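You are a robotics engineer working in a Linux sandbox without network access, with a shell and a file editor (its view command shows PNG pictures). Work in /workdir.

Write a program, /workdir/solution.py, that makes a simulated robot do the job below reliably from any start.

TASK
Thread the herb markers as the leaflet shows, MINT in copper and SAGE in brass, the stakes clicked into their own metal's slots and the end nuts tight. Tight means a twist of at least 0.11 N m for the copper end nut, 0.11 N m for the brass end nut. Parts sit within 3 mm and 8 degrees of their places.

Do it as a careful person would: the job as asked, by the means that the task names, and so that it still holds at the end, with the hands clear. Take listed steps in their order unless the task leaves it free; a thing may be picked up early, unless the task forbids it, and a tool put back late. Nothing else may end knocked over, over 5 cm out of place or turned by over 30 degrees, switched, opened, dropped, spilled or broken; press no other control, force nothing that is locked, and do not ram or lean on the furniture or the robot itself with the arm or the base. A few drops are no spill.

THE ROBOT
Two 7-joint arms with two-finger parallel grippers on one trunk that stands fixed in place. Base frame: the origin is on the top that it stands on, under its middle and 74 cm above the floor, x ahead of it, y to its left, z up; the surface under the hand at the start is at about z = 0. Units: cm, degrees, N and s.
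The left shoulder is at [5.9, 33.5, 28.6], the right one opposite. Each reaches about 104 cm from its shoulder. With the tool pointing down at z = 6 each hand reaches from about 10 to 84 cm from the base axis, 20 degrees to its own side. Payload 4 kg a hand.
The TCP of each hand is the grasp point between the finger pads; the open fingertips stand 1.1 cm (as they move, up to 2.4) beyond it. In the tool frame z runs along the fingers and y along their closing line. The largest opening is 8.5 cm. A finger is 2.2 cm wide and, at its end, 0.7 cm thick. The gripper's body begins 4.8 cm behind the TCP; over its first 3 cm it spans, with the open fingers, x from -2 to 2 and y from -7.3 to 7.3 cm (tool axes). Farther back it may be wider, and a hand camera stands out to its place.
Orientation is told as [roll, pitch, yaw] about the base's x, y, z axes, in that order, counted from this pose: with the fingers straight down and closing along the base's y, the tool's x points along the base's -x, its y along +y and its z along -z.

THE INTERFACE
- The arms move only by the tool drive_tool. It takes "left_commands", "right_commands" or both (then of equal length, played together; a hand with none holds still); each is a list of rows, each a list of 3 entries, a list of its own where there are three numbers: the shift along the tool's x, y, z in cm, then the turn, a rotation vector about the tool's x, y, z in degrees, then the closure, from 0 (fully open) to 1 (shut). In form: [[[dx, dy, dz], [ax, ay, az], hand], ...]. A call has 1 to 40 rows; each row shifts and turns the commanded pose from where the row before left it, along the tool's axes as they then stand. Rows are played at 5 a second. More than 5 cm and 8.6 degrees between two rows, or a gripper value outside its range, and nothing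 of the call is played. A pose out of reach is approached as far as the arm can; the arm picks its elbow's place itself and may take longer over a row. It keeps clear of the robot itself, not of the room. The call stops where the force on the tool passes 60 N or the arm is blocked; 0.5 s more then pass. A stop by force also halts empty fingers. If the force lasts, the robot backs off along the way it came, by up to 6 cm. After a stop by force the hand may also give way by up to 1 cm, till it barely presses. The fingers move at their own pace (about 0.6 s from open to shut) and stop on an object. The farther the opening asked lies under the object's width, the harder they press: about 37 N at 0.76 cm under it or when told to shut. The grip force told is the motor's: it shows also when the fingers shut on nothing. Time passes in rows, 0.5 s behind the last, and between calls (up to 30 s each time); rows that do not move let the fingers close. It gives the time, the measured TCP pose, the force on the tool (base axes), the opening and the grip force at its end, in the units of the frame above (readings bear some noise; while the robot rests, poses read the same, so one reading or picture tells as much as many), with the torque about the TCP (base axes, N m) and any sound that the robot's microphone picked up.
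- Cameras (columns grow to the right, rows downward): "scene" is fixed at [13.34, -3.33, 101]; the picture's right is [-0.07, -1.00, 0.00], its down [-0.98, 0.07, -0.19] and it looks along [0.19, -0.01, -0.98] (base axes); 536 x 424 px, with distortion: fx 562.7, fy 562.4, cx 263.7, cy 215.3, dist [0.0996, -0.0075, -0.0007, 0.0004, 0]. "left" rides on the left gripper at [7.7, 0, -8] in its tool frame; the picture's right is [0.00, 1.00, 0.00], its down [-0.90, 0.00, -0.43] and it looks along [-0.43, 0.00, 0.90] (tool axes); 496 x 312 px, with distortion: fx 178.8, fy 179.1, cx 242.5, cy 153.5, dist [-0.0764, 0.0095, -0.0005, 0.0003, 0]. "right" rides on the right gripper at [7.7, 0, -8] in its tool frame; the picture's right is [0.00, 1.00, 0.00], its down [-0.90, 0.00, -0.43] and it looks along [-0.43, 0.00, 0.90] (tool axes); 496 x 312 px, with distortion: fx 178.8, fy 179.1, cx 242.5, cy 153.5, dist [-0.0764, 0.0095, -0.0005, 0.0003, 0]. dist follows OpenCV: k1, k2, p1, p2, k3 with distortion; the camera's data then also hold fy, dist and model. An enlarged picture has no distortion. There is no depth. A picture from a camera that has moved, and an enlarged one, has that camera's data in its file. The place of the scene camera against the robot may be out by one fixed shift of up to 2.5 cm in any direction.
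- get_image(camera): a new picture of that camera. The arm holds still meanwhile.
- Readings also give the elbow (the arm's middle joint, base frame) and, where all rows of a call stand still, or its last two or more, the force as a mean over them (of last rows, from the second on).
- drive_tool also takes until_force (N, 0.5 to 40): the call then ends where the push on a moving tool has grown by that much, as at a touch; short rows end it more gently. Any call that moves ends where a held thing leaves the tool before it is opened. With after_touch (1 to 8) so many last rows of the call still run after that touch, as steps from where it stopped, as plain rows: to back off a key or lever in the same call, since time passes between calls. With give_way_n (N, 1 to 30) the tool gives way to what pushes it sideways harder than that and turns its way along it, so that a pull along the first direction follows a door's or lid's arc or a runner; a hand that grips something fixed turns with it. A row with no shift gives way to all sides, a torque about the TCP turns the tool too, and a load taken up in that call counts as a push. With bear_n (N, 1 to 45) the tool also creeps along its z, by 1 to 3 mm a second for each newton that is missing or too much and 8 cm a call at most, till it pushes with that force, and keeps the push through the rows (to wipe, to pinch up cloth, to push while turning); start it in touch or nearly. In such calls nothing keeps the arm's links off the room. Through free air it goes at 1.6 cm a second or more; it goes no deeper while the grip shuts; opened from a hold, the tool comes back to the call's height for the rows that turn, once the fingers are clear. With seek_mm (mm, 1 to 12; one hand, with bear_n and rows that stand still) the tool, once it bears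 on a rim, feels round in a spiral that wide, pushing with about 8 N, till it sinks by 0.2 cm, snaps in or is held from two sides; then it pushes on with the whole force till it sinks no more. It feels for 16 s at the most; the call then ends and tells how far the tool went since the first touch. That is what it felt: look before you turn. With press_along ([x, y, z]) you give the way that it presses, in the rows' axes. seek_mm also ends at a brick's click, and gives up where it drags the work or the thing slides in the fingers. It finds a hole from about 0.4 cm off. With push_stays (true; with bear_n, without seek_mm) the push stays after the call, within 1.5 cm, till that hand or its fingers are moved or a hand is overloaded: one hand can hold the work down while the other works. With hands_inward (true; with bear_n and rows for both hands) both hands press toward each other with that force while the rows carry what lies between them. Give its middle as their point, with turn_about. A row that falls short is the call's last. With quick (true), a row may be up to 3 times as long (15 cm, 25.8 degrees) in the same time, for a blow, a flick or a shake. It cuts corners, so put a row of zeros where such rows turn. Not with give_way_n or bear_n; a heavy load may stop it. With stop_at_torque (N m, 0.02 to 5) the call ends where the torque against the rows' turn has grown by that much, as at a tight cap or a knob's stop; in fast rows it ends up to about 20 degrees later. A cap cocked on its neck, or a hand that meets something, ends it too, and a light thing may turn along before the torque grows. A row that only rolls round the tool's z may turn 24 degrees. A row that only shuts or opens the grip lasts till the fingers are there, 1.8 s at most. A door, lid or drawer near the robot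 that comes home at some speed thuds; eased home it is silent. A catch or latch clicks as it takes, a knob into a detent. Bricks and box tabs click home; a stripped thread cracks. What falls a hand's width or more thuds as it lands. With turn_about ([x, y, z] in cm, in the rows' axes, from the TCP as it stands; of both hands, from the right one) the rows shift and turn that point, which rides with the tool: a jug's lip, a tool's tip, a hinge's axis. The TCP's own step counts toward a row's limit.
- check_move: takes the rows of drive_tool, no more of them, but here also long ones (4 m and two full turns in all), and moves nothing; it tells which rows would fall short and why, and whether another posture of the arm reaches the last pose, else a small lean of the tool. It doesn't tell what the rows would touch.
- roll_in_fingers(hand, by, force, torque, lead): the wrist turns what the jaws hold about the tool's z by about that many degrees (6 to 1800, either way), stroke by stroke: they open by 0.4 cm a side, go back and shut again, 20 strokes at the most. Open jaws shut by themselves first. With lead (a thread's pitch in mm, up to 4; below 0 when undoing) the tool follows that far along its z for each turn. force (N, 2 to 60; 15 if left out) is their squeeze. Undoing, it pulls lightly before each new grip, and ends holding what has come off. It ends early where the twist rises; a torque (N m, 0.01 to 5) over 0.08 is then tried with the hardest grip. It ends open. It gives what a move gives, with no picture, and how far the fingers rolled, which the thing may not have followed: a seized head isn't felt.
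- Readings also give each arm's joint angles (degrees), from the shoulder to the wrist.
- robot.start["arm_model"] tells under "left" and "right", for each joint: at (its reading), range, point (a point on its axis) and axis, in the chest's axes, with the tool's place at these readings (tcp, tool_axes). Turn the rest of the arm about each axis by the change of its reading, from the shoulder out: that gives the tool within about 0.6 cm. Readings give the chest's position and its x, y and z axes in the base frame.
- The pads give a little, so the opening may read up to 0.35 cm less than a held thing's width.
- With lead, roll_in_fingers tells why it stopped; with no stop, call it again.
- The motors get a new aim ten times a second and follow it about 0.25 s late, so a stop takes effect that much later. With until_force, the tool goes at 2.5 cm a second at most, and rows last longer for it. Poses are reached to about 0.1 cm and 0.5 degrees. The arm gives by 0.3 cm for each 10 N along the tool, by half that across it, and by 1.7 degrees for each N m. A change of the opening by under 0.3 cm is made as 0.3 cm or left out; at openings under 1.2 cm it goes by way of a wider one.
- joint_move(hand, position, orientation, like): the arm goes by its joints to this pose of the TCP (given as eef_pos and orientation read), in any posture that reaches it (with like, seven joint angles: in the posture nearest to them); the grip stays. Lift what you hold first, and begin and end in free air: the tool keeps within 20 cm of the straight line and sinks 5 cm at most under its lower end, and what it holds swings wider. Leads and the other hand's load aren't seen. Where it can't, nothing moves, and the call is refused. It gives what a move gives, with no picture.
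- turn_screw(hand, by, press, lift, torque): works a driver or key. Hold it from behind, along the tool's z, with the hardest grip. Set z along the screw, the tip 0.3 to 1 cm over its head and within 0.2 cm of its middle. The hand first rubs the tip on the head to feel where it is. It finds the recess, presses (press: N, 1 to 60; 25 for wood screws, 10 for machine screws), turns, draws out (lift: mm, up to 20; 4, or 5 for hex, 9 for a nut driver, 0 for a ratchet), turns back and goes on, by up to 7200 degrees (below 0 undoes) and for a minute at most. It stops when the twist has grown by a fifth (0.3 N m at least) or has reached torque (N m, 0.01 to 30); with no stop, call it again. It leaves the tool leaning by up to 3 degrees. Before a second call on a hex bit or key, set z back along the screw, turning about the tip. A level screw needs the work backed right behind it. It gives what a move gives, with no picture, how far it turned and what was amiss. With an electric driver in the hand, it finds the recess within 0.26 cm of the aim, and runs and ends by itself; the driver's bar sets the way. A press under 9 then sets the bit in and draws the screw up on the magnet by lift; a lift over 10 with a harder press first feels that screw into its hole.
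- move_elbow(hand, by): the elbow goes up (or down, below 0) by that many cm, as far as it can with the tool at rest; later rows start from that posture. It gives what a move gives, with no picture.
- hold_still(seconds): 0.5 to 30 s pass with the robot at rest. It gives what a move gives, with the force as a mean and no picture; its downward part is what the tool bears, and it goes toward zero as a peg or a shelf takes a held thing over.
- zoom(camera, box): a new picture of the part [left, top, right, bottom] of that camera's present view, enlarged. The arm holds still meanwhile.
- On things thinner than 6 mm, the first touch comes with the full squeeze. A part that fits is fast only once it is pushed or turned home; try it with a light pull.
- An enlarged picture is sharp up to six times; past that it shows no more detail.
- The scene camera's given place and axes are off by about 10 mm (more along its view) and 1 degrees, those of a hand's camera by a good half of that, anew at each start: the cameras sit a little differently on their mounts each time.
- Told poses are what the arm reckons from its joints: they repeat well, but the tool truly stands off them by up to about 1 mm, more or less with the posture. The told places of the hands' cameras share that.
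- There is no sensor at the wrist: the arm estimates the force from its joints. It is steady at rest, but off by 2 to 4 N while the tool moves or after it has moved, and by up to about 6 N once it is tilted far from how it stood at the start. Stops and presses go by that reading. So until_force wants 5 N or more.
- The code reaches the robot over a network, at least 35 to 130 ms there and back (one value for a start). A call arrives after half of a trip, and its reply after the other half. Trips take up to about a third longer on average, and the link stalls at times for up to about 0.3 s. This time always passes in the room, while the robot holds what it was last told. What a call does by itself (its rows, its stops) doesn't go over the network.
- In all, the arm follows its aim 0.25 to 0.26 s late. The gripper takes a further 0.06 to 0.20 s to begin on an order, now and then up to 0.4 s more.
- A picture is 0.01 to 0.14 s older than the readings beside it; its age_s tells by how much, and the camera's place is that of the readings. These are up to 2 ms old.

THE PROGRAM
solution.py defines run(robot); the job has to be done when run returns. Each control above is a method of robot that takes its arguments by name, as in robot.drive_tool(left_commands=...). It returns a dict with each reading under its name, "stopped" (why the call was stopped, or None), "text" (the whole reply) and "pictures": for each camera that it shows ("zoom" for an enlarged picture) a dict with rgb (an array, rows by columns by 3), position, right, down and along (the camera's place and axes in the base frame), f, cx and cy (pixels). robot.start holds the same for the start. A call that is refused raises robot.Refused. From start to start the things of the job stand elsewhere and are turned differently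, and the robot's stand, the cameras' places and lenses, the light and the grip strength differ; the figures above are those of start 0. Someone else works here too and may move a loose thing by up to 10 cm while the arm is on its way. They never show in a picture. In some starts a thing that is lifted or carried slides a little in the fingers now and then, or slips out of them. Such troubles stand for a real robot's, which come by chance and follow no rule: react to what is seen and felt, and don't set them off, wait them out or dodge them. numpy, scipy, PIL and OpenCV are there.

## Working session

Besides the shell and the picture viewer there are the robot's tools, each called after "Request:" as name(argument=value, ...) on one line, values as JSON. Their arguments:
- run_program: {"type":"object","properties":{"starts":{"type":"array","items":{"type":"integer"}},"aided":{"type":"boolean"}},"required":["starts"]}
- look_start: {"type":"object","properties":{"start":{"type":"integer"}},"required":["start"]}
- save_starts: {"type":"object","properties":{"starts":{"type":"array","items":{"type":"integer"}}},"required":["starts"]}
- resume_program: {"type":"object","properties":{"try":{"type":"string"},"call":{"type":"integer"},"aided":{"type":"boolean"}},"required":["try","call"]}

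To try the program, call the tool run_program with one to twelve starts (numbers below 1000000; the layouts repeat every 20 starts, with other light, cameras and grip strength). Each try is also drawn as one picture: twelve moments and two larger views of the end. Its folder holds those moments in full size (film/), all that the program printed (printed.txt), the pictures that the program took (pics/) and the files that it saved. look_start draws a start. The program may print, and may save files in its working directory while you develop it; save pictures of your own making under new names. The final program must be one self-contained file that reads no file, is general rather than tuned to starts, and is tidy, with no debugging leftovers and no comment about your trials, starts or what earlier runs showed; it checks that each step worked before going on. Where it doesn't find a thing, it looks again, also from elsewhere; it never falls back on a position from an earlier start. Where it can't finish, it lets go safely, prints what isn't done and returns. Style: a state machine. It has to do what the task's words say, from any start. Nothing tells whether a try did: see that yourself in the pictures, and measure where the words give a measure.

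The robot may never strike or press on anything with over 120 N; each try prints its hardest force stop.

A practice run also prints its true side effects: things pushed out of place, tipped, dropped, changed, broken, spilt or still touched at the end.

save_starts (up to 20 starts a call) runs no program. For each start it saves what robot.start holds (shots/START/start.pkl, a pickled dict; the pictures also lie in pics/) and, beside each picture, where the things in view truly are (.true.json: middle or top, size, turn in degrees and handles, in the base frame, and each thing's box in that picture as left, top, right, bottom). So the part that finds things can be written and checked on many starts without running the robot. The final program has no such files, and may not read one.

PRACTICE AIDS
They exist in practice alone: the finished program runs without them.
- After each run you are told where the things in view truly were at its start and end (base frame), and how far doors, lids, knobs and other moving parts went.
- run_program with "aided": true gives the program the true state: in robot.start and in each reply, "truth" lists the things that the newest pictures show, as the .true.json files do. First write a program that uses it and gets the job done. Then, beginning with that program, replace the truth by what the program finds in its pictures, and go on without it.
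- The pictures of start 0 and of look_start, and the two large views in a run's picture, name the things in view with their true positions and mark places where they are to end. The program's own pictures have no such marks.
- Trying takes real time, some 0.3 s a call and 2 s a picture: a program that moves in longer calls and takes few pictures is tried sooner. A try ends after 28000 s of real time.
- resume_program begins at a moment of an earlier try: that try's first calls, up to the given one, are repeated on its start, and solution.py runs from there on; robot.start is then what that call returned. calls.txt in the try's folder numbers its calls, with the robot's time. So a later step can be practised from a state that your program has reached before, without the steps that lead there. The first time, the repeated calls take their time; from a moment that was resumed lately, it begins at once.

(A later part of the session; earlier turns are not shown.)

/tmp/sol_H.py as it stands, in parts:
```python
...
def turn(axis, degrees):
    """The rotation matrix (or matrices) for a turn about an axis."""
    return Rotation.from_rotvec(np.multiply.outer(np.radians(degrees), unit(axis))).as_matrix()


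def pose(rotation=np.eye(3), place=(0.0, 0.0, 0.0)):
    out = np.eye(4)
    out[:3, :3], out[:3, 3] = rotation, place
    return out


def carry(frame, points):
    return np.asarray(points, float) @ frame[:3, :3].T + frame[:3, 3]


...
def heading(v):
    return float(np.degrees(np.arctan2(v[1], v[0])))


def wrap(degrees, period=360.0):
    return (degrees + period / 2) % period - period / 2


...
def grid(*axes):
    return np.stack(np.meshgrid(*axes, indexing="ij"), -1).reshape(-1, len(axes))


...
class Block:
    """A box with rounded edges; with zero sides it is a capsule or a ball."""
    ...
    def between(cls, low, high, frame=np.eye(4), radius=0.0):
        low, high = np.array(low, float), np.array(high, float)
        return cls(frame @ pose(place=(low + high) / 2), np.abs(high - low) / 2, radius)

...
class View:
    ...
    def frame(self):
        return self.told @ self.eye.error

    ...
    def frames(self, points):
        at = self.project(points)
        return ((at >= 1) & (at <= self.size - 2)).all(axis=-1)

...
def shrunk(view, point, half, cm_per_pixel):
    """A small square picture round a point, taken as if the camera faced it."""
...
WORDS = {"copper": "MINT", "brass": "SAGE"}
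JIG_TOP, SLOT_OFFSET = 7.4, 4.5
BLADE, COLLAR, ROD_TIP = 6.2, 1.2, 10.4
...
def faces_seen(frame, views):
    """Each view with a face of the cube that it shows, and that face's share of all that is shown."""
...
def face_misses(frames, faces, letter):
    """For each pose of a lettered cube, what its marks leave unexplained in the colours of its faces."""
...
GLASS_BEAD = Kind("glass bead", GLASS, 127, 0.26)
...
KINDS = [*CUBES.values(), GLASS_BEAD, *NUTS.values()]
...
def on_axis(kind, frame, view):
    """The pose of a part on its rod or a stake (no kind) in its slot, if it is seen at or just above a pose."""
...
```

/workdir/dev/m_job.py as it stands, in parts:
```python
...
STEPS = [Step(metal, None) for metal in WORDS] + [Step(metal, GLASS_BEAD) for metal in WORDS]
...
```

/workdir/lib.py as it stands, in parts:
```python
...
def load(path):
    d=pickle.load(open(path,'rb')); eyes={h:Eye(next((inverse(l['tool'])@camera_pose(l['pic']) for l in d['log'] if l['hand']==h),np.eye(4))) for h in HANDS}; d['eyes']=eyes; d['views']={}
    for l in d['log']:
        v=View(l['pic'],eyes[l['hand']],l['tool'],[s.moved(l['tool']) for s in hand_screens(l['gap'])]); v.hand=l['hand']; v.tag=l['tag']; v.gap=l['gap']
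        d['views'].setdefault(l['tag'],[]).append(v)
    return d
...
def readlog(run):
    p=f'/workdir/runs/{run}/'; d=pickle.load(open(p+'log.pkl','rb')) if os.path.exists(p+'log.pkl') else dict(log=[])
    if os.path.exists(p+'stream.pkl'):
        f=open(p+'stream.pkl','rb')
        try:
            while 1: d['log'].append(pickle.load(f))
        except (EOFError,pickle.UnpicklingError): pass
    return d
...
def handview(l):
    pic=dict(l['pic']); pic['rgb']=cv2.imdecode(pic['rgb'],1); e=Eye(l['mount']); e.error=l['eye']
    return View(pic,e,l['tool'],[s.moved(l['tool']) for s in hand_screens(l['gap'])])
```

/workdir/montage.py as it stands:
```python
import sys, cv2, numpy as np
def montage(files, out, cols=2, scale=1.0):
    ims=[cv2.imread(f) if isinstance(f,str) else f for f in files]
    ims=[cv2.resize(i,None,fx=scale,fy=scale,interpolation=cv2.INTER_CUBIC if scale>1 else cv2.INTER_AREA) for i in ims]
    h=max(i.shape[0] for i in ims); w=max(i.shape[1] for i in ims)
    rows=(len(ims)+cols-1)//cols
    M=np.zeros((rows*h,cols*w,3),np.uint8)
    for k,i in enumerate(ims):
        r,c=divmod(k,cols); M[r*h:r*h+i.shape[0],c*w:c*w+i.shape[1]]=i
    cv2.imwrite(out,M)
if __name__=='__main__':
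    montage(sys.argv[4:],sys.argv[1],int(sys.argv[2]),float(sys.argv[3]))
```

View /workdir/v/m.png

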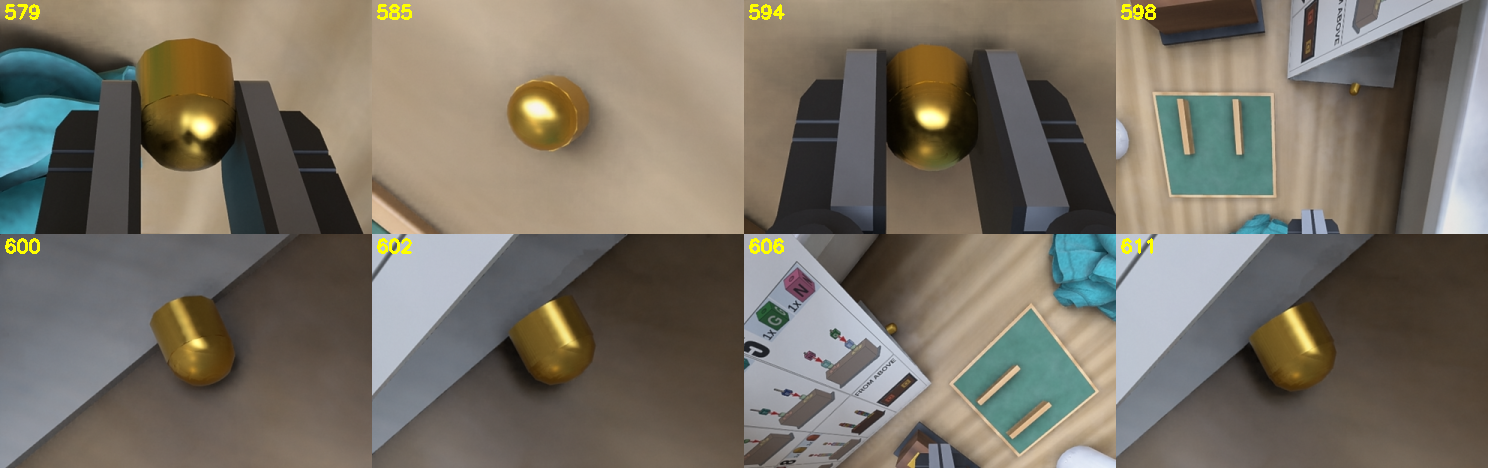

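```bash
cd /workdir && cat lib.py dev/x_log.py dev/x_drop.py dev/x_one.py dev/x_fault.py t95.py; ls runs/*/stream.pkl | sed 's/_start.*//' | uniq -c | tail -12
```

```text
# offline helpers (dev only)
import glob, pickle, os
for f in sorted(glob.glob('/workdir/dev/[a-w]_*.py')): exec(compile(open(f).read(),f,'exec'))
from montage import montage
np.set_printoptions(precision=2,suppress=True,linewidth=170)
def bgr(a): return np.ascontiguousarray(np.clip(a,0,255).astype(np.uint8)[...,::-1])
def ortho(v,x0,x1,y0,y1,z=0,res=.25):
    xs=np.arange(x1,x0,-res); ys=np.arange(y1,y0,-res); P=grid(xs,ys,[z]).reshape(len(xs),len(ys),3)
    im=bgr(v.colours(P,v.rgb)); at=v.project(P); loc=carry(inverse(v.frame),P)
    im[~((at>=0)&(at<v.size)).all(-1)|(loc[...,2]<.35*np.linalg.norm(loc,axis=-1))]=0
    for x in range(int(np.ceil(x0/10))*10,int(x1),10): cv2.line(im,(0,int((x1-x)/res)),(8,int((x1-x)/res)),(0,0,255)); cv2.putText(im,str(x),(8,int((x1-x)/res)+3),0,.35,(0,0,255))
    for y in range(int(np.ceil(y0/10))*10,int(y1),10): cv2.line(im,(int((y1-y)/res),im.shape[0]-1),(int((y1-y)/res),im.shape[0]-30),(0,0,255)); cv2.putText(im,str(y),(int((y1-y)/res)+1,im.shape[0]-3),0,.35,(0,0,255))
    return im
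def load(path):
    d=pickle.load(open(path,'rb')); eyes={h:Eye(next((inverse(l['tool'])@camera_pose(l['pic']) for l in d['log'] if l['hand']==h),np.eye(4))) for h in HANDS}; d['eyes']=eyes; d['views']={}
    for l in d['log']:
        v=View(l['pic'],eyes[l['hand']],l['tool'],[s.moved(l['tool']) for s in hand_screens(l['gap'])]); v.hand=l['hand']; v.tag=l['tag']; v.gap=l['gap']
        d['views'].setdefault(l['tag'],[]).append(v)
    return d
def overlay(v,shape,frame,col=(0,255,0),im=None,k=1):
    if im is None: im=cv2.resize(bgr(v.rgb),None,fx=k,fy=k,interpolation=cv2.INTER_CUBIC)
    _,at,n=shape.drawn(frame,v)
    for p in at: cv2.circle(im,tuple(np.round(((p+.5)*k-.5)*16).astype(int)),14,col,-1,cv2.LINE_AA,4)
    return im
def crop(v,im,P,half,k=1,out=200):
    c=(v.project(np.array(P))+.5)*k-.5; h=half*v.scale(P)*k; s=out/(2*h)
    return cv2.warpAffine(im,np.array([[s,0,out/2-c[0]*s],[0,s,out/2-c[1]*s]]),(out,out),flags=cv2.INTER_AREA)
def dims(make,p0,items,iters=3,reach=.06,names=None):
    """items: (frame, views, freedom, eye). alternates pose fits with a joint linear step on the dimensions."""
    p=np.array(p0,float)
    for it in range(iters):
        S=make(p); H=np.eye(len(p))*10; g=np.zeros(len(p)); q=[]
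        for item in items:
            fr,views,free,eye=item
            fr,a=fit(S,fr,views,free,(reach,reach*.7),eye=eye); item[0]=fr; q.append(a); Js=[];rs=[];ws=[]
            for v in views:
                px=max(reach*v.scale(fr[:3,3]),2); pts,n,t,c,off=edges_near(S,fr,v,px)
                if len(pts)<5: continue
                f=lambda P,F=fr:(v.project(carry(F,P))*n).sum(1); base=f(pts); cols=[]; e=carry(inverse(fr),v.place); P0=S.outline(e)[0]
                idx=[np.argmin(np.linalg.norm(P0-x,axis=1)) for x in pts]
                for k in range(len(p)):
                    P1=make(p+1e-5*np.eye(len(p))[k]).outline(e)[0]
                    cols.append((f(P1[idx])-base)/1e-5 if len(P1)==len(P0) else base*0)
                cols+=[(f(pts,fr@nudge(1e-5*e6))-base)/1e-5 for e6 in np.eye(6)]
                if eye:
                    e0=eye.error
                    for e6 in np.eye(6): eye.error=e0@nudge(1e-5*e6); cols.append((f(pts)-base)/1e-5)
                    eye.error=e0
                Js.append(np.column_stack(cols)); rs.append(off); ws.append(c/(1+(off/(px/2))**2)**2)
            J=np.vstack(Js); r=np.concatenate(rs); w=np.concatenate(ws); A=(J.T*w)@J; b=(J.T*w)@r; n_=len(p)
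            sp=np.array(list(free)+([.8,.8,.8,1,1,1] if eye else []))*np.resize([1,1,1]+[np.pi/180]*3,J.shape[1]-n_)
            Bi=np.linalg.inv(A[n_:,n_:]+np.diag(sp**-2.)); H+=A[:n_,:n_]-A[:n_,n_:]@Bi@A[n_:,:n_]; g+=b[:n_]-A[:n_,n_:]@Bi@b[n_:]
        p=p+np.linalg.solve(H,g); print(np.array2string(p,precision=3),'agree',np.round(np.mean(q),2),np.round(np.min(q),2))
    return p
def loadall(ss=(0,1,3,4,5,6,7,8,9)):
    E=pickle.load(open('/workdir/data/eyes.pkl','rb')); D={}
    for s in ss:
        D[s]=load(f'/workdir/data/{s}.pkl')
        for h in HANDS: D[s]['eyes'][h].error=E[s][h]
    return D

def start_views(s,d):
    st=pickle.load(open(f'/workdir/shots/{s}/start.pkl','rb')); out=[]
    st=d['start']
    for h in HANDS:
        T=pose(Rotation.from_euler("xyz",st[h+"_orientation"],degrees=True).as_matrix()@DOWN,st[h+"_eef_pos"])
        out.append(View(st['pictures'][h],d['eyes'][h],T,[b.moved(T) for b in hand_screens(8.5)]))
    return out
def parts_of(d): return {k:t for k,t in d['truth'].items() if ('bead' in k or 'glass' in k or 'nut' in k) and 'board' not in k}
def readlog(run):
    p=f'/workdir/runs/{run}/'; d=pickle.load(open(p+'log.pkl','rb')) if os.path.exists(p+'log.pkl') else dict(log=[])
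    if os.path.exists(p+'stream.pkl'):
        f=open(p+'stream.pkl','rb')
        try:
            while 1: d['log'].append(pickle.load(f))
        except (EOFError,pickle.UnpicklingError): pass
    return d
def runlog(run,only=None):
    d=readlog(run); V={}
    for l in d['log']:
        if only is not None and l['n'] not in only: continue
        e=Eye(l['mount']); e.error=l['eye']; v=View(l['pic'],e,l['tool'],[s.moved(l['tool']) for s in hand_screens(l['gap'])]); v.hand=l['hand']; v.log=l; V[l['n']]=v
    return V,d
def tf(F): return f'{F[:3,3]} z{F[:3,2]} head {heading(F[:3,0]):.1f}'
def delta(F,F2): d=inverse(F)@F2; return np.r_[d[:3,3],np.degrees(Rotation.from_matrix(d[:3,:3]).as_rotvec())]
def handview(l):
    pic=dict(l['pic']); pic['rgb']=cv2.imdecode(pic['rgb'],1); e=Eye(l['mount']); e.error=l['eye']
    return View(pic,e,l['tool'],[s.moved(l['tool']) for s in hand_screens(l['gap'])])


# ======== dev harness
import pickle, time, traceback, zlib, base64
np.set_printoptions(precision=2,suppress=True,linewidth=200)
class D:
    n=0; log=[]; truth={}; state=''; job=None; out=None; marks={}; fixed={}; last=[]
def say(*a):
    print(*a,file=D.out); D.out.flush()
def delta(F,F2): d=inverse(F)@F2; return np.r_[d[:3,3],np.degrees(Rotation.from_matrix(d[:3,:3]).as_rotvec())]
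def near_truth(p):
    ts=[t for t in D.last if 'centre' in t and 'board' not in t['name'] and 'stake' not in t['name']]
    if not ts: return ''
    t=min(ts,key=lambda t:np.linalg.norm(np.array(t['centre'])-p)); return f"[truth {t['name']} err {p-np.array(t['centre'])} yaw {t.get('yaw')}]"
def flush():
    for l in D.log: pickle.dump(l,D.stream)
    D.log.clear(); D.stream.flush()
_call=Rig.call
def call(self,name,**k):
    D.n+=1; c0=time.process_time()
    try: r=_call(self,name,**k)
    except Setback as e: say(f'  #{D.n} {name} REFUSED {e} {k}'); D.n-=1; raise
    h=k.get('hand') or k.get('camera') or ('left' if 'left_commands' in k else 'right')
    if name in('zoom','get_image'):
        D.last=r.get('truth') or []
        pic=dict(r['pictures']['zoom' if name=='zoom' else h]); pic['rgb']=np.asarray(pic['rgb'],np.uint8)
        flush(); D.log.append(dict(tag=f'{D.n}_{D.state}',n=D.n,hand=h,pic=pic,tool=self.tool(h),gap=self.gap(h),joints=self.joints(h),eye=self.eyes[h].error,mount=self.eyes[h].mount,truth=r.get('truth')))
        say(f'  #{D.n} {name} {h}')
    else:
        extra=[l for l in r['text'].split('\n') if l and not l.startswith(('left_','right_','chest','time_s','left joints','right joints','truth'))]
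        o={a:(np.round(b,2).tolist() if not isinstance(b,str) else b) for a,b in k.items() if a not in('left_commands','right_commands','hand','position','orientation','like')}
        T=self.tool(h); say(f"  #{D.n} t={r['time_s']:.0f} {name} {h} {o or ''} -> {T[:3,3]} z{T[:3,2]} yaw {heading(-T[:3,0]):.0f} gap {self.gap(h)} F{self.force(h)}",' | '.join(extra)[:300])
    return r
Rig.call=call
def snapshot(j,state):
    r,b=j.rig,j.bench
    if b.jig is None or j.uncalibrated: return
    D.fixed.update(model=r.state['arm_model'],cloth=b.cloths[0].outside.astype(np.float16),leaflet=b.leaflet[0].frame,mounts={h:r.eyes[h].mount for h in HANDS})
    sp=[dict(place=s.place,tint=s.tint,faintness=s.faintness,kind=s.kind and s.kind.name,frame=s.frame,looks=list(s.looks),grasps=list(s.grasps)) for s in b.spots+([j.spot] if j.spot else [])]
    if D.n not in D.marks or state not in('RECOVER','WITHDRAW'): D.marks[D.n]=pickle.dumps(dict(state=state,readings={k:v for k,v in r.state.items() if k not in('pictures','text','truth','arm_model')},eyes={h:r.eyes[h].error for h in HANDS},met=r.met,aims=r.aims,closures=r.closures,loads=r.loads,jig=b.jig,boards=b.boards,stakes=b.stakes,
        stacks={m:[k.name for k in ks] for m,ks in b.stacks.items()},spots=sp,spot=(b.spots.index(j.spot) if j.spot in b.spots else -1) if j.spot else None,steps=len(j.steps),
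        hold=j.hold and vars(j.hold),job={k:v for k,v in vars(j).items() if isinstance(v,(int,float,str,np.ndarray,dict,type(None))) and k not in('hold','spot')},failed=j.failed.name))
def restore(j,m,fixed):
    r,b=j.rig,j.bench; K={k.name:k for k in KINDS}
    for h in HANDS: r.eyes[h].error=m['eyes'][h]; r.eyes[h].mount=fixed['mounts'][h]
    r.met=m.get('met',r.met); r.aims,r.closures,r.loads,b.jig,b.boards,b.stakes=[m[k] for k in('aims','closures','loads','jig','boards','stakes')]
    b.stacks={a:[K[n] for n in ks] for a,ks in m['stacks'].items()}
    b.leaflet=[Block(fixed['leaflet'],(10,21,15.3),.5)]; b.back_wall=[Block.between((carry(fixed['leaflet'],(-10,0,-15.3))[0]+18,-150,0),(150,150,150))]; H=Heaps.__new__(Heaps); H.corner=HIGH+12; H.outside=fixed['cloth'].astype(float); b.cloths=[H]
    sp=[]
    for d in m['spots']:
        s=Spot(d['place'],d['tint']); s.kind=K.get(d['kind']); s.faintness=d.get('faintness',0); s.frame,s.looks,s.grasps=d['frame'],d['looks'],d['grasps']; sp.append(s)
    b.spots=sp[:-1] if m['spot'] is not None else sp; j.spot=None if m['spot'] is None else sp[m['spot']]
    j.steps=j.steps[len(j.steps)-m['steps']:]; j.uncalibrated=[]; vars(j).update(m['job']); j.failed=State[m['failed']]
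    if m['hold']: j.hold=Hold.__new__(Hold); vars(j.hold).update(m['hold'])
    b.publish()
def wrap_state(name):
    f=getattr(Job,name)
    def g(self):
        D.state=name; D.job=self; snapshot(self,name.upper()); c=time.process_time()
        say(f"== {name.upper()} after #{D.n} t={self.rig.state['time_s']:.0f} :",self.describe(self.step) if self.steps else '')
        try: return f(self)
        except Setback as e: say('  SETBACK',e); raise
        finally:
            if time.process_time()-c>3: say(f'  cpu {time.process_time()-c:.1f}')
    setattr(Job,name,g)
for s_ in State:
    if s_ is not State.END: wrap_state(s_.name.lower())
def spy(name,tell,owner=None):
    f=getattr(owner,name) if owner else globals()[name]
    def g(*a,**k):
        r=f(*a,**k)
        try: say('   ',name+':',tell(r,*a,**k))
        except Exception as e: say('   ',name,'spy failed',repr(e))
        return r
    setattr(owner,name,g) if owner else globals().__setitem__(name,g)
_fit=fit
def fit(*a,**k):
    r=_fit(*a,**k); D.share=r[1]; return r
_best_fit=best_fit
def best_fit(*a,**k):
    r=_best_fit(*a,**k); D.share=r[1]; return r
def drawn(shape,F):
    if D.log and F is not None: D.log[-1].setdefault('drawn',[]).append((next(n for n in('JIG','STAKE','GLASS','NUT','CUBE') if globals()[n] is shape),F))
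    return ''
def tf(F): return f'{F[:3,3]} z{F[:3,2]} head {heading(F[:3,0]):.1f}'
spy('settle_eye',lambda r,views,jig:'None' if r is None else f'{tf(r)} eye {delta(np.eye(4),views[0].eye.error)}')
spy('recognise',lambda r,v,p,t,fl:f'{p} floors {fl} -> '+('None '+near_truth(p) if r is None else f'{r[0].name} {tf(r[1])} level {r[2]} {near_truth(r[1][:3,3])}'+drawn(r[0].shape,r[1])))
spy('follow',lambda r,k,F,v,*a:f'share {D.share:.2f} '+('None' if r is None else f'moved {r[:3,3]-F[:3,3]} {wrap(heading(r[:3,0])-heading(F[:3,0])):.1f} {near_truth(r[:3,3])}'+drawn(k.shape,r)))
spy('in_fingers',lambda r,k,F,v,*a:'None' if r is None else f'agree {agreement(k.shape,r,v):.2f} held {(inverse(v.tool)@r)[:3,3]} z{(inverse(v.tool)@r)[:3,2]} change {v.tool[:3,:3].T@(r-F)[:3,3]} {turn_between(r,F):.1f} {near_truth(r[:3,3])}'+drawn(k.shape,r))
for n_ in('offered_stake','hanging_stake'): spy(n_,lambda r,F,v,*a:f'share {D.share:.2f} '+('None' if r is None else f'change {delta(F,r)} foot moved {carry(r,-BLADE*Z)-carry(F,-BLADE*Z)}'+drawn(STAKE,r)))
spy('locate_stake',lambda r,m,g,v:'None' if r is None else f'{tf(r)} moved {r[:3,3]-g[:3,3]}'+drawn(STAKE,r))
spy('on_axis',lambda r,k,F,v,*a:f'share {D.share:.2f} '+('None' if r is None else f'letter {k and k.letter and round(letter_match(k.letter,r,v),2)} off {delta(F,r)} {near_truth(r[:3,3])}'+drawn(k.shape if k else STAKE,r)))
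spy('plan_grasp',lambda r,rig,h,s:f'{h} '+('None' if r is None else f'cost {r.cost:.1f} tool z{r.tool[:3,2]} y{r.tool[:3,1]} opening {r.opening:.1f} held {r.held[:3,3]} z{r.held[:3,2]}'))
spy('track_jig',lambda r,b,v:f'moved {r} share {D.share:.2f} {tf(b.jig)}'+drawn(JIG,b.jig),Bench)
spy('take_in',lambda r,b,v,m,h:f'stakes { {k:f[:3,3] for k,f in b.stakes.items()} } spots '+' '.join(f"({s.place[0]:.0f},{s.place[1]:.0f} {(s.kind or min(KINDS,key=lambda k:k.unlike(s.tint))).name[:2]}{'!' if s.kind else ''})" for s in b.spots),Bench)
spy('find_fixtures',lambda r,b,*a:f'jig {tf(b.jig)} boards {[tf(f) for f in b.boards.values()]} leaflet {b.leaflet[0].frame[:3,3]}',Bench)
_go=Rig.go; _feel=Job.feel_to
def foot(j,tag):
    if D.state in('insert','thread') and j.hold:
        F=inverse(j.bench.seat(j.step.metal))@j.held_pose(); k=j.step.kind
        say('    foot',tag,carry(F,(-k.half*np.sign(F[2,2]) if k else -BLADE)*Z),'off aim',(j.rig.tool(j.hand)-j.rig.aims[j.hand])[:3,3],round(turn_between(j.rig.tool(j.hand),j.rig.aims[j.hand]),2))
def go(self,*a,**k): _go(self,*a,**k); foot(D.job,'go')
def feel(self,*a,**k): r=_feel(self,*a,**k); foot(self,'feel'); return r
Rig.go=go; Job.feel_to=feel
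RESUME=None
def run(robot):
    D.out=open('trace.txt','w'); D.stream=open('stream.pkl','wb')
    try:
        if RESUME:
            n,m,fixed=pickle.loads(zlib.decompress(base64.b64decode(RESUME))); m=pickle.loads(m); D.n=n+2
            pics={h:robot.get_image(camera=h) for h in HANDS}
            robot.start={'arm_model':fixed['model'],**robot.start,**pics['right'],'pictures':{h:pics[h]['pictures'][h] for h in HANDS}}
            job=Job(robot); restore(job,m,fixed); job.run(State[m['state']])
        else: Job(robot).run()
    except Exception: traceback.print_exc(file=D.out); raise
    finally:
        flush(); say('peak MB',__import__('resource').getrusage(0).ru_maxrss//1000,'cpu',round(time.process_time())); D.out.close(); pickle.dump(dict(log=D.log,marks=D.marks,fixed=D.fixed,truth={}),open('log.pkl','wb'))


# ======== dev: forced drops
import random
class DR: left={}; rng=None
_travel=Rig.travel
def carry_to(self,goal,posture):
    rig,h=self.rig,self.hand; key=(len(self.steps),self.hold.width<1)
    if DR.rng is None: DR.rng=random.Random(int(abs(self.bench.jig[0,3])*1000))
    if key not in DR.left: DR.left[key]=1 if DR.rng.random()<(DROP_STAKE if not self.step.kind else DROP_PART) else 0
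    if DR.left[key]:
        DR.left[key]-=1; stops=[rig.joints(h),*rig.route(h,rig.joints(h),posture),posture]
        f=DR.rng.random()*(len(stops)-1); k=int(f); mid=stops[k]+(f-k)*(stops[k+1]-stops[k])
        for s in stops[1:k+1]+[mid]: rig.turn_joints(h,rig.joints(h),s)
        say('  FORCED DROP',self.describe(self.step),'at',tf(self.held_pose()))
        rig.grip(h,self.hold.width+1.5); rig.call('hold_still',seconds=2); rig.grip(h,0); self.setbacks-=1
        raise Setback('forced drop')
    rig.travel(h,goal,posture); self.check_hold()
Job.carry_to=carry_to
_ns=Job.next_step
Job.next_step=lambda self:(_ns(self),State.WITHDRAW)[1]
# dev only: wrong beliefs, to exercise the recovery paths
FAULTS=set()
def once(key):
    if key in FAULTS: return False
    FAULTS.add(key); say('  FAULT',key); return True
_check,_slid,_laj=Job.check,Job.has_slid,Job.look_at_jig
def check(self):
    k=self.step.kind
    if k and (k.letter=='N' or k is NUTS['copper']) and once(('jig',k.name)):
        self.bench.jig=shifted(self.bench.jig@pose(turn(Z,7)),np.array([2.,-1.5,0])); self.bench.publish()
    return _check(self)
def has_slid(self,*a):
    r=_slid(self,*a)
    if D.state=='thread' and not r and self.step.kind is NUTS['brass'] and once('nut'): self.hold.frame=shifted(self.hold.frame,.5*X)
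    return r
def laj(self):
    k=self.step.kind
    if D.state=='check' and k and k.letter=='A' and self.checks<=2 and once(('blind',self.checks)):
        if self.checks==1: self.bench.jig=shifted(self.bench.jig,np.array([-1.,2,0])); self.bench.publish()
        return None
    return _laj(self)
Job.check,Job.has_slid,Job.look_at_jig=check,has_slid,laj
# graspability of parts lying against obstacles
from off import *
import sys,time
run,call=sys.argv[1],int(sys.argv[2]); N=int(sys.argv[3])
d=pickle.load(open(f'runs/{run}/log.pkl','rb')); call=max(k for k in d['marks'] if k<=call); m=pickle.loads(d['marks'][call]); R=Mock(0)
R.start['arm_model']=d['fixed']['model']; R.st.update(m['readings']); R.start.update(m['readings']); j=Job(R); restore(j,m,d['fixed']); b=j.bench; rig=j.rig
for h in HANDS: rig.park(h)
b.spots=[]; b.publish()
rng=np.random.default_rng(int(sys.argv[4]) if len(sys.argv)>4 else 0)
front=carry(b.leaflet[0].frame,(-10,0,-15.3)); print('leaflet front',front,'jig',tf(b.jig))
def place(where,r):
    g=rng.uniform(0,.8)**2*1.5+r
    if where=='leaflet': p=carry(b.leaflet[0].frame,(-10,rng.uniform(-20,20),-15.3)); n=unit(b.leaflet[0].frame[:3,0]*(1,1,0)); p=p-n*g
    if where=='jigside': p=carry(b.jig,(rng.uniform(-8,8),rng.choice([-1,1])*(4.6+g),0))
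    if where=='jigend': p=carry(b.jig,(rng.choice([-1,1])*(8.9+g),rng.uniform(-4,4),0))
    if where=='ledge': p=carry(b.jig,(rng.uniform(-7,7),rng.choice([-1,1])*(3.2+r),0)); return p*(1,1,0)+.5*Z
    if where=='jigtop': p=carry(b.jig,(rng.uniform(-2,2),rng.uniform(-2,2),0)); return p
    if where=='board':
        s=rng.choice(HANDS); x,y=BOARD_HALVES[s]; p=carry(b.boards[s],(rng.uniform(-x,x),-np.sign(b.boards[s][1,3])*(y+g),0))
    if where=='rail': p=carry(b.boards['right'],(rng.choice([4.5,-5])+rng.choice([-1,1])*(.5+g),rng.uniform(-1,8.5),0)); return p*(1,1,0)+.8*Z
    if where=='trunk': p=np.array([7+g,rng.uniform(-6,6),0])
    return p*(1,1,0)
for where in (sys.argv[5:] or ('leaflet','jigside','jigend','ledge','jigtop','board','rail','trunk')):
    out=[]; t0=time.time()
    for i in range(N):
        kind=[NUTS['copper'],GLASS_BEAD,CUBES['M']][i%3]; yaw=rng.uniform(0,360); lying=rng.random()<.75
        rot=turn(Z,yaw)@(turn(Y,90) if lying else np.eye(3))
        n=X if where in('leaflet','trunk') else b.jig[:3,1] if where in('jigside','ledge') else b.jig[:3,0] if where=='jigend' else Y if where=='board' else X
        r=float(kind.depth(n@rot))*(.9 if not kind.letter else 1)
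        p=place(where,r)+Z*kind.depth(Z@rot)
        if where!='board' and where!='rail' and p[2]<3 and b.edge_distance(p)<1.2: continue
        s=Spot(p,np.zeros(2)); s.kind=kind; s.frame=pose(rot,p); b.spots=[s]; b.publish()
        hand=j.hand_for(p); g=plan_grasp(rig,hand,s) or plan_grasp(rig,OTHER[hand],s)
        out.append(f"{kind.name[0]}{'l' if lying else 'u'}:{'--' if g is None else round(g.cost)}")
    print(where,sum('--' in o for o in out),'/',len(out),' '.join(out),f'{time.time()-t0:.0f}s',flush=True)
      8 runs/028
      9 runs/029
      9 runs/035
      9 runs/036
      9 runs/037
      9 runs/038
      9 runs/039
      9 runs/040
      1 runs/041
      1 runs/042
      1 runs/043
      2 runs/046
```

```bash
cd /workdir && sed -n 1,194p dev/e_fit.py
```

```text
# ---------------------------------------------------------------- fitting outlines to pictures

def crease(a, b, face, other=None, step=0.2):
    """Rows of point, direction and the two faces' normals along a straight edge."""
    a, b = np.array(a, float), np.array(b, float)
    count = max(int(np.linalg.norm(b - a) / step), 1)
    points = a + np.outer((np.arange(count) + 0.7) / (count + 0.4), b - a)
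    return np.hstack([points, np.tile([*unit(b - a), *face, *(face if other is None else other)], (count, 1))])


def rectangle(half_x, half_y, z=0.0, middle=(0, 0), step=0.2):
    corners = np.array([(1, 1, 0), (-1, 1, 0), (-1, -1, 0), (1, -1, 0)]) * (half_x, half_y, 0) + (*middle, z)
    return np.vstack([crease(corners[i - 1], corners[i], Z, step=step) for i in range(4)])


def ring(radius, z, face, other=None, count=20):
    """A round edge about the z axis; the faces' normals are given as outward and upward parts."""
    out = turn(Z, (np.arange(count) + 0.5) * 360 / count) @ X
    normals = [out * n[0] + Z * n[1] for n in (face, face if other is None else other)]
    return np.hstack([out * radius + Z * z, np.cross(Z, out), *normals])


def lathe(profile, count=28):
    """Points and normals of the smooth skin that a profile of radius and height sweeps about z, foot first."""
    profile = np.array(profile, float)
    slope = unit(np.gradient(profile, axis=0))
    out = (turn(Z, np.linspace(0, 360, count + 1)) @ X)[None]
    points = out * profile[:, None, :1] + Z * profile[:, None, 1:]
    return np.concatenate([points, out * slope[:, None, 1:] - Z * slope[:, None, :1]], axis=-1)


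class Shape:
    """The edges and smooth skins of a thing, and the blocks of it that may hide them."""

    def __init__(self, edges, skins=(), screens=()):
        self.edges, self.skins, self.screens = np.vstack(edges), skins, screens

    def outline(self, eye):
        """The points and directions of the lines that show from a place in the thing's own axes."""
        e = self.edges
        rays = unit(eye - e[:, :3])
        rows = [e[np.maximum((rays * e[:, 6:9]).sum(axis=1), (rays * e[:, 9:]).sum(axis=1)) > 0.12, :6]]
        for skin in self.skins:
            facing = ((eye - skin[..., :3]) * skin[..., 3:]).sum(axis=-1)
            for a, b in ((np.s_[:-1], np.s_[1:]), (np.s_[:, :-1], np.s_[:, 1:])):
                cross = facing[a] * facing[b] < 0
                share = (facing[a][cross] / (facing[a][cross] - facing[b][cross]))[:, None]
                limb = skin[a][cross] * (1 - share) + skin[b][cross] * share
                rows.append(np.hstack([limb[:, :3], unit(np.cross(limb[:, 3:], eye - limb[:, :3]))]))
        rows = np.vstack(rows)
        for screen in self.screens:
            rows = rows[~screen.hides(eye, rows[:, :3])]
        return rows[:, :3], rows[:, 3:]

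    def drawn(self, frame, view):
        """The outline's points that the view shows, with their pixels and their normals in the picture."""
        points, along = self.outline(carry(inverse(frame), view.place))
        shown = view.shows(carry(frame, points))
        points, along = points[shown], along[shown]
        at = view.project(carry(frame, points))
        tangents = unit(view.project(carry(frame, points + 0.01 * along)) - at)
        return points, at, tangents[:, ::-1] * (1, -1)


BINS = 12


def edge_maps(view):
    """For each direction, how clearly an edge crosses it at each pixel, from 0 to 1."""
    image = cv2.GaussianBlur(view.rgb, (0, 0), 0.7)
    dx, dy = (cv2.Sobel(image, cv2.CV_32F, *order) / 8 for order in ((1, 0), (0, 1)))
    xx, yy, xy = (dx * dx).sum(axis=2), (dy * dy).sum(axis=2), (dx * dy).sum(axis=2)
    total = xx + yy + 1e-6
    faint = 2.5 * np.sqrt(np.median(total)) + 0.04 * cv2.GaussianBlur(image.max(axis=2), (0, 0), 3) + 0.5
    seen = ndimage.binary_erosion(view.seen, iterations=2)
    clear = total / (total + faint ** 2) * seen
    angles = np.arange(BINS) * np.pi / BINS
    return np.stack([clear * (((c * c * xx + 2 * c * s * xy + s * s * yy) / total) ** 3 - 0.25)
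                     for c, s in zip(np.cos(angles), np.sin(angles))]).astype(np.float32) / 0.75


def bins_of(normals):
    return np.round(np.arctan2(normals[:, 1], normals[:, 0]) * BINS / np.pi).astype(int) % BINS


def search_plane(shape, views, low, high, height, rotations, cm_per_pixel, most=1, apart=3.0):
    """The likeliest poses of a thing whose origin lies in a patch of a level plane, best first."""
    aboves = [from_above(view, low, high, height, cm_per_pixel) for view in views]
    plane, (columns, rows), (u0, v0) = aboves[0].plane, aboves[0].size, aboves[0].size // 2
    scores = np.zeros((len(rotations), rows, columns), np.float32)
    for above in aboves:
        maps = np.pad(edge_maps(above), ((0, 0), (v0, v0), (u0, u0)))
        for rotation, layer in zip(rotations, scores):
            _, at, normals = shape.drawn(pose(rotation, plane[v0, u0]), above)
            total = np.zeros_like(layer)
            for (u, v), k in zip(np.round(at).astype(int), bins_of(normals)):
                total += maps[k, v:v + rows, u:u + columns]
            layer += total / max(len(at), 1)
    found = []
    for _ in range(most):
        k, v, u = np.unravel_index(scores.argmax(), scores.shape)
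        found.append(pose(rotations[k], plane[v, u]))
        near = np.linalg.norm(plane - plane[v, u], axis=-1) < apart
        for rotation, layer in zip(rotations, scores):
            if np.trace(rotation.T @ rotations[k]) > 2.96:
                layer[near] = -1
    return found


def search_steps(shape, frames, view, steps, pivot, size=2.4, cm_per_pixel=0.04):
    """The best pose that one of the steps along a pivot's axes (a shift, then a turn) makes of one of the frames."""
    turns = pivot[:3, :3] @ Rotation.from_rotvec(steps[:, 3:], degrees=True).as_matrix()
    places, shown = carry(pivot, steps[:, :3]), shape.drawn(frames[0], view)[0]
    small = shrunk(view, carry(frames[0], shown.mean(axis=0) if len(shown) else np.zeros(3)), size, cm_per_pixel)
    maps = edge_maps(small)
    scores = np.tile(-0.02 * (steps ** 2 / np.maximum(steps ** 2, 1e-9).max(axis=0)).sum(axis=1), (len(frames), 1))
    for frame, row in zip(frames, scores):
        points, _, normals = shape.drawn(frame, small)
        for point, k in zip(carry(inverse(pivot) @ frame, points), bins_of(normals)):
            u, v = np.clip(np.round(small.project(places + turns @ point)), 0, small.size - 1).astype(int).T
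            row += maps[k, v, u] / len(points)
    k, best = np.unravel_index(scores.argmax(), scores.shape)
    return pose(turns[best], places[best]) @ inverse(pivot) @ frames[k]


def edges_near(shape, frame, view, reach):
    """For each outline point, the edge in the picture within so many pixels across it."""
    points, at, normals = shape.drawn(frame, view)
    if not len(points):
        return points, normals, np.zeros(0), np.zeros(0), np.zeros(0)
    steps = np.arange(-np.ceil(reach) - 2, np.ceil(reach) + 2.1, 0.5)
    lines = at[:, None] + steps[:, None] * normals[:, None]
    beside = (normals[:, ::-1] * (1, -1))[:, None] * np.clip(0.035 * view.scale(frame[:3, 3]), 1, 3)
    profile = sum(sample(view.smooth, lines + k * beside) for k in (-1, -0.5, 0, 0.5, 1)) / 5
    slope, steps = np.linalg.norm(profile[:, 4:] - profile[:, :-4], axis=-1) / 2, steps[2:-2]
    peaks = (slope[:, 1:-1] >= slope[:, :-2]) & (slope[:, 1:-1] > slope[:, 2:])
    faint = 1.5 + 0.02 * profile.max(axis=-1).mean(axis=1)
    merit = peaks * np.sqrt(slope[:, 1:-1]) * np.exp(-(steps[1:-1] / reach) ** 2)
    rows, k = np.arange(len(points)), merit.argmax(axis=1) + 1
    before, top, after = slope[rows, k - 1], slope[rows, k], slope[rows, k + 1]
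    offsets = steps[k] + 0.25 * (before - after) / np.minimum(before - 2 * top + after, -1e-6)
    clear = top ** 2 / (top ** 2 + faint ** 2) * peaks.any(axis=1)
    return points, normals, (at * normals).sum(axis=1) + offsets, clear, offsets


def fit(shape, frame, views, freedom, reaches=(0.15, 0.1, 0.06, 0.04), axes=None, about=None, eye=None):
    """Moves a pose till the outline lies on the edges in all views, looking ever less far (in cm) for them.

    Freedom is how far it may be off along the axes and about a point (its own, if none are given).
    With an eye, that camera's error is found as well. Gives the pose and the share of the outline that fits.
    """
    pivot = pose(frame[:3, :3] if axes is None else axes, frame[:3, 3] if about is None else about)
    own, first_error = inverse(pivot) @ frame, np.eye(4) if eye is None else eye.error
    spread = np.concatenate([freedom, [0.8, 0.8, 0.8, 1, 1, 1] if eye else []])
    spread = spread * np.resize([1, 1, 1] + [np.pi / 180] * 3, len(spread))
    state = np.zeros(len(spread))

    def placed(values):
        if eye:
            eye.error = first_error @ nudge(values[6:])
        return pivot @ nudge(values[:6]) @ own

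    for reach in reaches:
        pixels = [max(reach * view.scale(frame[:3, 3]), 2.0) for view in views]
        found = [edges_near(shape, placed(state), view, px) for view, px in zip(views, pixels)]
        trust = np.concatenate([f[3] * min(1.0, 40 / max(len(f[3]), 1)) for f in found])
        widths = np.concatenate([np.full(len(f[3]), px / 3) for f, px in zip(found, pixels)])

        def misses(values):
            at = placed(values)
            return np.concatenate([(view.project(carry(at, points)) * normals).sum(axis=1) - edges
                                   for view, (points, normals, edges, *_) in zip(views, found)])

        slopes = np.column_stack([(misses(state + 1e-4 * e) - misses(state)) / 1e-4 for e in np.eye(len(state))])
        for _ in range(4):
            miss = misses(state)
            weighted = slopes.T * trust / (1 + (miss / widths) ** 2) ** 2 / widths ** 2
            state = state - np.linalg.solve(weighted @ slopes + np.diag(spread ** -2.0),
                                            weighted @ miss + state / spread ** 2)
    frame = placed(state)
    return frame, float(np.mean([agreement(shape, frame, view) for view in views]))


def best_fit(shape, seeds, *arguments, **options):
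    return max((fit(shape, seed, *arguments, **options) for seed in seeds), key=lambda pair: pair[1])


def agreement(shape, frame, view, within=0.025):
    """The share of the outline that has an edge on it."""
    pixels = max(within * view.scale(frame[:3, 3]), 1.0)
    clear, offsets = edges_near(shape, frame, view, 2.5 * pixels)[3:]
    return float((clear * np.exp(-(offsets / pixels) ** 2 / 2)).sum() / max(len(clear), 8))
```

```bash
cd /workdir && cat > mkstack.py <<'E'
# data set: check views with the stack on the rod
from lib import *
import re,sys
out=[]
for run in sorted(os.path.basename(p) for r in sys.argv[2:] for p in glob.glob(f'runs/{r}_start*')):
    d=readlog(run); L={l['n']:l for l in d['log']}; ns=sorted(L)
    for n,m in sorted(d['marks'].items()):
        m=pickle.loads(m)
        if m['state']!='CHECK': continue
        step=STEPS[len(STEPS)-m['steps']]
        if not step.kind or step.kind is GLASS_BEAD: continue
        later=[L[k] for k in ns if k>n][:4]; jig=m['jig']
        for l in later:
            if not l['tag'].endswith('check'): break
            names=[a for a,_ in l.get('drawn',[])]
            if 'JIG' in names: jig=[F for a,F in l['drawn'] if a=='JIG'][-1]; continue
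            l=dict(l); l['pic']=dict(l['pic']); l['pic']['rgb']=cv2.imencode('.png',l['pic']['rgb'])[1]
            out.append(dict(run=run,l=l,jig=jig,metal=step.metal,kind=step.kind.name,stacks=m['stacks'],tight=m['job']['tight'])); break
    print(run,len(out),flush=True)
pickle.dump(out,open(f'data/{sys.argv[1]}.pkl','wb'))
E
time python3 mkstack.py stack 038 039 040 | tail -2
cat > t117.py <<'E'
from lib import *
import sys,time
K={k.name:k for k in KINDS}
def cases(name):
    for c in pickle.load(open(f'data/{name}.pkl','rb')):
        v=handview(c['l']); seat=c['jig']@pose(place=(SLOT_OFFSET*(1 if c['metal']=='copper' else -1),0,0))
        other=[m for m in WORDS if m!=c['metal']][0]; oseat=c['jig']@pose(place=(SLOT_OFFSET*(1 if other=='copper' else -1),0,0))
        v.screens+=[Block.between((-1,-1,0),(1,1,COLLAR+sum(2*K[k].half for k in c['stacks'][other])),oseat)]
        kinds=[K[k] for k in c['stacks'][c['metal']]]+[K[c['kind']]]
        yield c,v,seat,kinds
if __name__=='__main__':
    R={}
    for c,v,seat,kinds in cases('stack'):
        h=COLLAR
        for i,k in enumerate(kinds):
            F=seat@pose(place=Z*(h+k.half)); h+=2*k.half
            if not k.letter: continue
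            r=on_axis(k,F,v); under=len(kinds)-1-i
            R.setdefault((k.letter,under),[]).append(np.nan if r is None else wrap(heading(r[:3,0])-heading(seat[:3,0]),90))
    for key,a in sorted(R.items(),key=lambda p:(p[0][1],p[0][0])):
        a=np.array(a); print(key,len(a),'none',np.isnan(a).sum(),'mean %.1f sd %.1f'%(np.nanmean(a),np.nanstd(a)),'big',np.round(a[np.abs(a)>5],1))
E
time python3 t117.py
```

```text
040_start135 315
040_start136 327
('A', 0) 27 none 0 mean 2.6 sd 0.6 big []
('E', 0) 29 none 0 mean 0.6 sd 0.7 big []
('G', 0) 27 none 0 mean 1.4 sd 0.8 big []
('I', 0) 27 none 0 mean 2.5 sd 0.8 big []
('M', 0) 27 none 0 mean 3.4 sd 1.0 big [6.4]
('N', 0) 27 none 0 mean 1.8 sd 0.8 big []
('S', 0) 27 none 0 mean 3.4 sd 0.8 big [5.1]
('T', 0) 28 none 0 mean 0.9 sd 1.0 big []
('A', 1) 27 none 6 mean 2.3 sd 2.0 big [5.8 7.5]
('E', 1) 27 none 8 mean 0.8 sd 2.0 big []
('G', 1) 27 none 5 mean 1.6 sd 2.1 big [7.5 6.2]
('I', 1) 27 none 4 mean 2.7 sd 1.3 big []
('M', 1) 54 none 0 mean 2.1 sd 3.0 big [ 6.2  5.2 -5.7  5.1  5.7  7.2 11.8 -5.   5.9]
('N', 1) 27 none 8 mean 1.6 sd 1.5 big [6.6]
('S', 1) 54 none 1 mean 2.0 sd 2.4 big [ 6.6  9.9  6.3 -5.3]
('T', 1) 27 none 2 mean 0.6 sd 1.7 big []
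('A', 2) 54 none 48 mean 0.9 sd 1.4 big []
('E', 2) 27 none 12 mean -0.4 sd 1.5 big []
('G', 2) 27 none 10 mean 1.4 sd 2.3 big [5.7]
('I', 2) 54 none 5 mean 1.2 sd 1.7 big []
('N', 2) 27 none 15 mean 1.7 sd 2.1 big [7.]
('T', 2) 27 none 2 mean 0.4 sd 2.1 big [5.1]
('E', 3) 27 none 27 mean nan sd nan big []
('G', 3) 54 none 54 mean nan sd nan big []
('N', 3) 54 none 54 mean nan sd nan big []
('T', 3) 27 none 25 mean 0.7 sd 0.7 big []
('E', 4) 54 none 54 mean nan sd nan big []
('T', 4) 54 none 54 mean nan sd nan big []
real	0m5.783s
user	0m3.127s
sys	0m1.942s
/workdir/t117.py:21: RuntimeWarning: Mean of empty slice
  a=np.array(a); print(key,len(a),'none',np.isnan(a).sum(),'mean %.1f sd %.1f'%(np.nanmean(a),np.nanstd(a)),'big',np.round(a[np.abs(a)>5],1))
numpy/lib/_nanfunctions_impl.py:2015: RuntimeWarning: Degrees of freedom <= 0 for slice.
  var = nanvar(a, axis=axis, dtype=dtype, out=out, ddof=ddof,

real	0m43.131s
user	0m40.957s
sys	0m1.705s
```

```bash
cd /workdir && cat > t118.py <<'E'
from t117 import *
def spin_of(letter,frame,view):
    spins=np.arange(-45,45,1.5)
    small=shrunk(view,frame[:3,3],3.0,0.04); ms=[]
    for s in spins:
        F=frame@pose(turn(Z,s)); sides=[f for f in faces_seen(F,[small]) if f[1]<4]
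        ms.append(1-(face_misses(F[None],sides,letter)**2).sum()/max(sum(f[2] for f in sides),1e-6))
    k=np.argmax(ms); return spins[k],ms[k],ms[30]
if __name__=='__main__':
    R={}
    for c,v,seat,kinds in cases('stack'):
        h=COLLAR
        for i,k in enumerate(kinds):
            F=seat@pose(place=Z*(h+k.half)); h+=2*k.half
            if not k.letter or not v.frames(carry(F,.9*grid((-1,1),(-1,1),(-1,1)))).all(): continue
            under=len(kinds)-1-i
            R.setdefault((k.letter,under),[]).append(spin_of(k.letter,F,v))
    for key,a in sorted(R.items(),key=lambda p:(p[0][1],p[0][0])):
        a=np.array(a); print(key,len(a),'mean %.1f sd %.1f'%(a[:,0].mean(),a[:,0].std()),'match med %.2f min %.2f'%(np.median(a[:,1]),a[:,1].min()),'big',a[np.abs(a[:,0])>7].tolist().__len__(),np.round(a[np.abs(a[:,0])>7][:3],2).tolist())
E
time python3 t118.py
```

```text
('A', 0) 27 mean 2.4 sd 2.7 match med 0.91 min 0.68 big 1 [[7.5, 0.86, 0.52]]
('E', 0) 29 mean 0.8 sd 3.2 match med 0.82 min 0.25 big 1 [[7.5, 0.41, 0.3]]
('G', 0) 27 mean 0.9 sd 2.3 match med 0.84 min 0.29 big 0 []
('I', 0) 27 mean 2.4 sd 3.1 match med 0.94 min 0.72 big 1 [[7.5, 0.98, 0.49]]
('M', 0) 27 mean 3.4 sd 2.6 match med 0.93 min 0.62 big 2 [[7.5, 0.85, 0.5], [7.5, 0.93, 0.59]]
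('N', 0) 27 mean 1.1 sd 2.4 match med 0.91 min 0.75 big 0 []
('S', 0) 27 mean 3.3 sd 2.5 match med 0.89 min 0.40 big 2 [[7.5, 0.77, 0.57], [7.5, 0.71, 0.56]]
('T', 0) 28 mean -0.5 sd 2.9 match med 0.85 min 0.60 big 1 [[7.5, 0.74, 0.51]]
('A', 1) 27 mean 1.9 sd 2.7 match med 0.88 min 0.44 big 2 [[7.5, 0.94, 0.62], [9.0, 0.89, 0.42]]
('E', 1) 27 mean 0.8 sd 3.2 match med 0.81 min 0.26 big 0 []
('G', 1) 27 mean -0.3 sd 3.0 match med 0.89 min 0.67 big 0 []
('I', 1) 27 mean 0.6 sd 2.7 match med 0.95 min 0.81 big 0 []
('M', 1) 52 mean 2.0 sd 4.3 match med 0.89 min 0.60 big 11 [[-9.0, 0.72, 0.44], [9.0, 0.68, 0.35], [7.5, 0.94, 0.39]]
('N', 1) 27 mean 0.5 sd 3.1 match med 0.91 min 0.58 big 1 [[7.5, 0.88, 0.38]]
('S', 1) 53 mean 0.8 sd 4.5 match med 0.78 min 0.38 big 8 [[-7.5, 0.51, 0.44], [7.5, 0.66, 0.51], [7.5, 0.64, 0.49]]
('T', 1) 27 mean 0.2 sd 3.3 match med 0.84 min 0.53 big 0 []
('E', 2) 17 mean 0.6 sd 3.5 match med 0.82 min 0.43 big 0 []
('G', 2) 7 mean 1.9 sd 3.6 match med 0.76 min 0.64 big 1 [[7.5, 0.64, 0.48]]
('N', 2) 6 mean 0.8 sd 4.9 match med 0.91 min 0.55 big 2 [[9.0, 0.55, 0.23], [-7.5, 0.64, 0.38]]
('T', 2) 19 mean -0.3 sd 3.3 match med 0.88 min 0.37 big 0 []
real	0m27.808s
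user	0m27.296s
sys	0m0.560s
```

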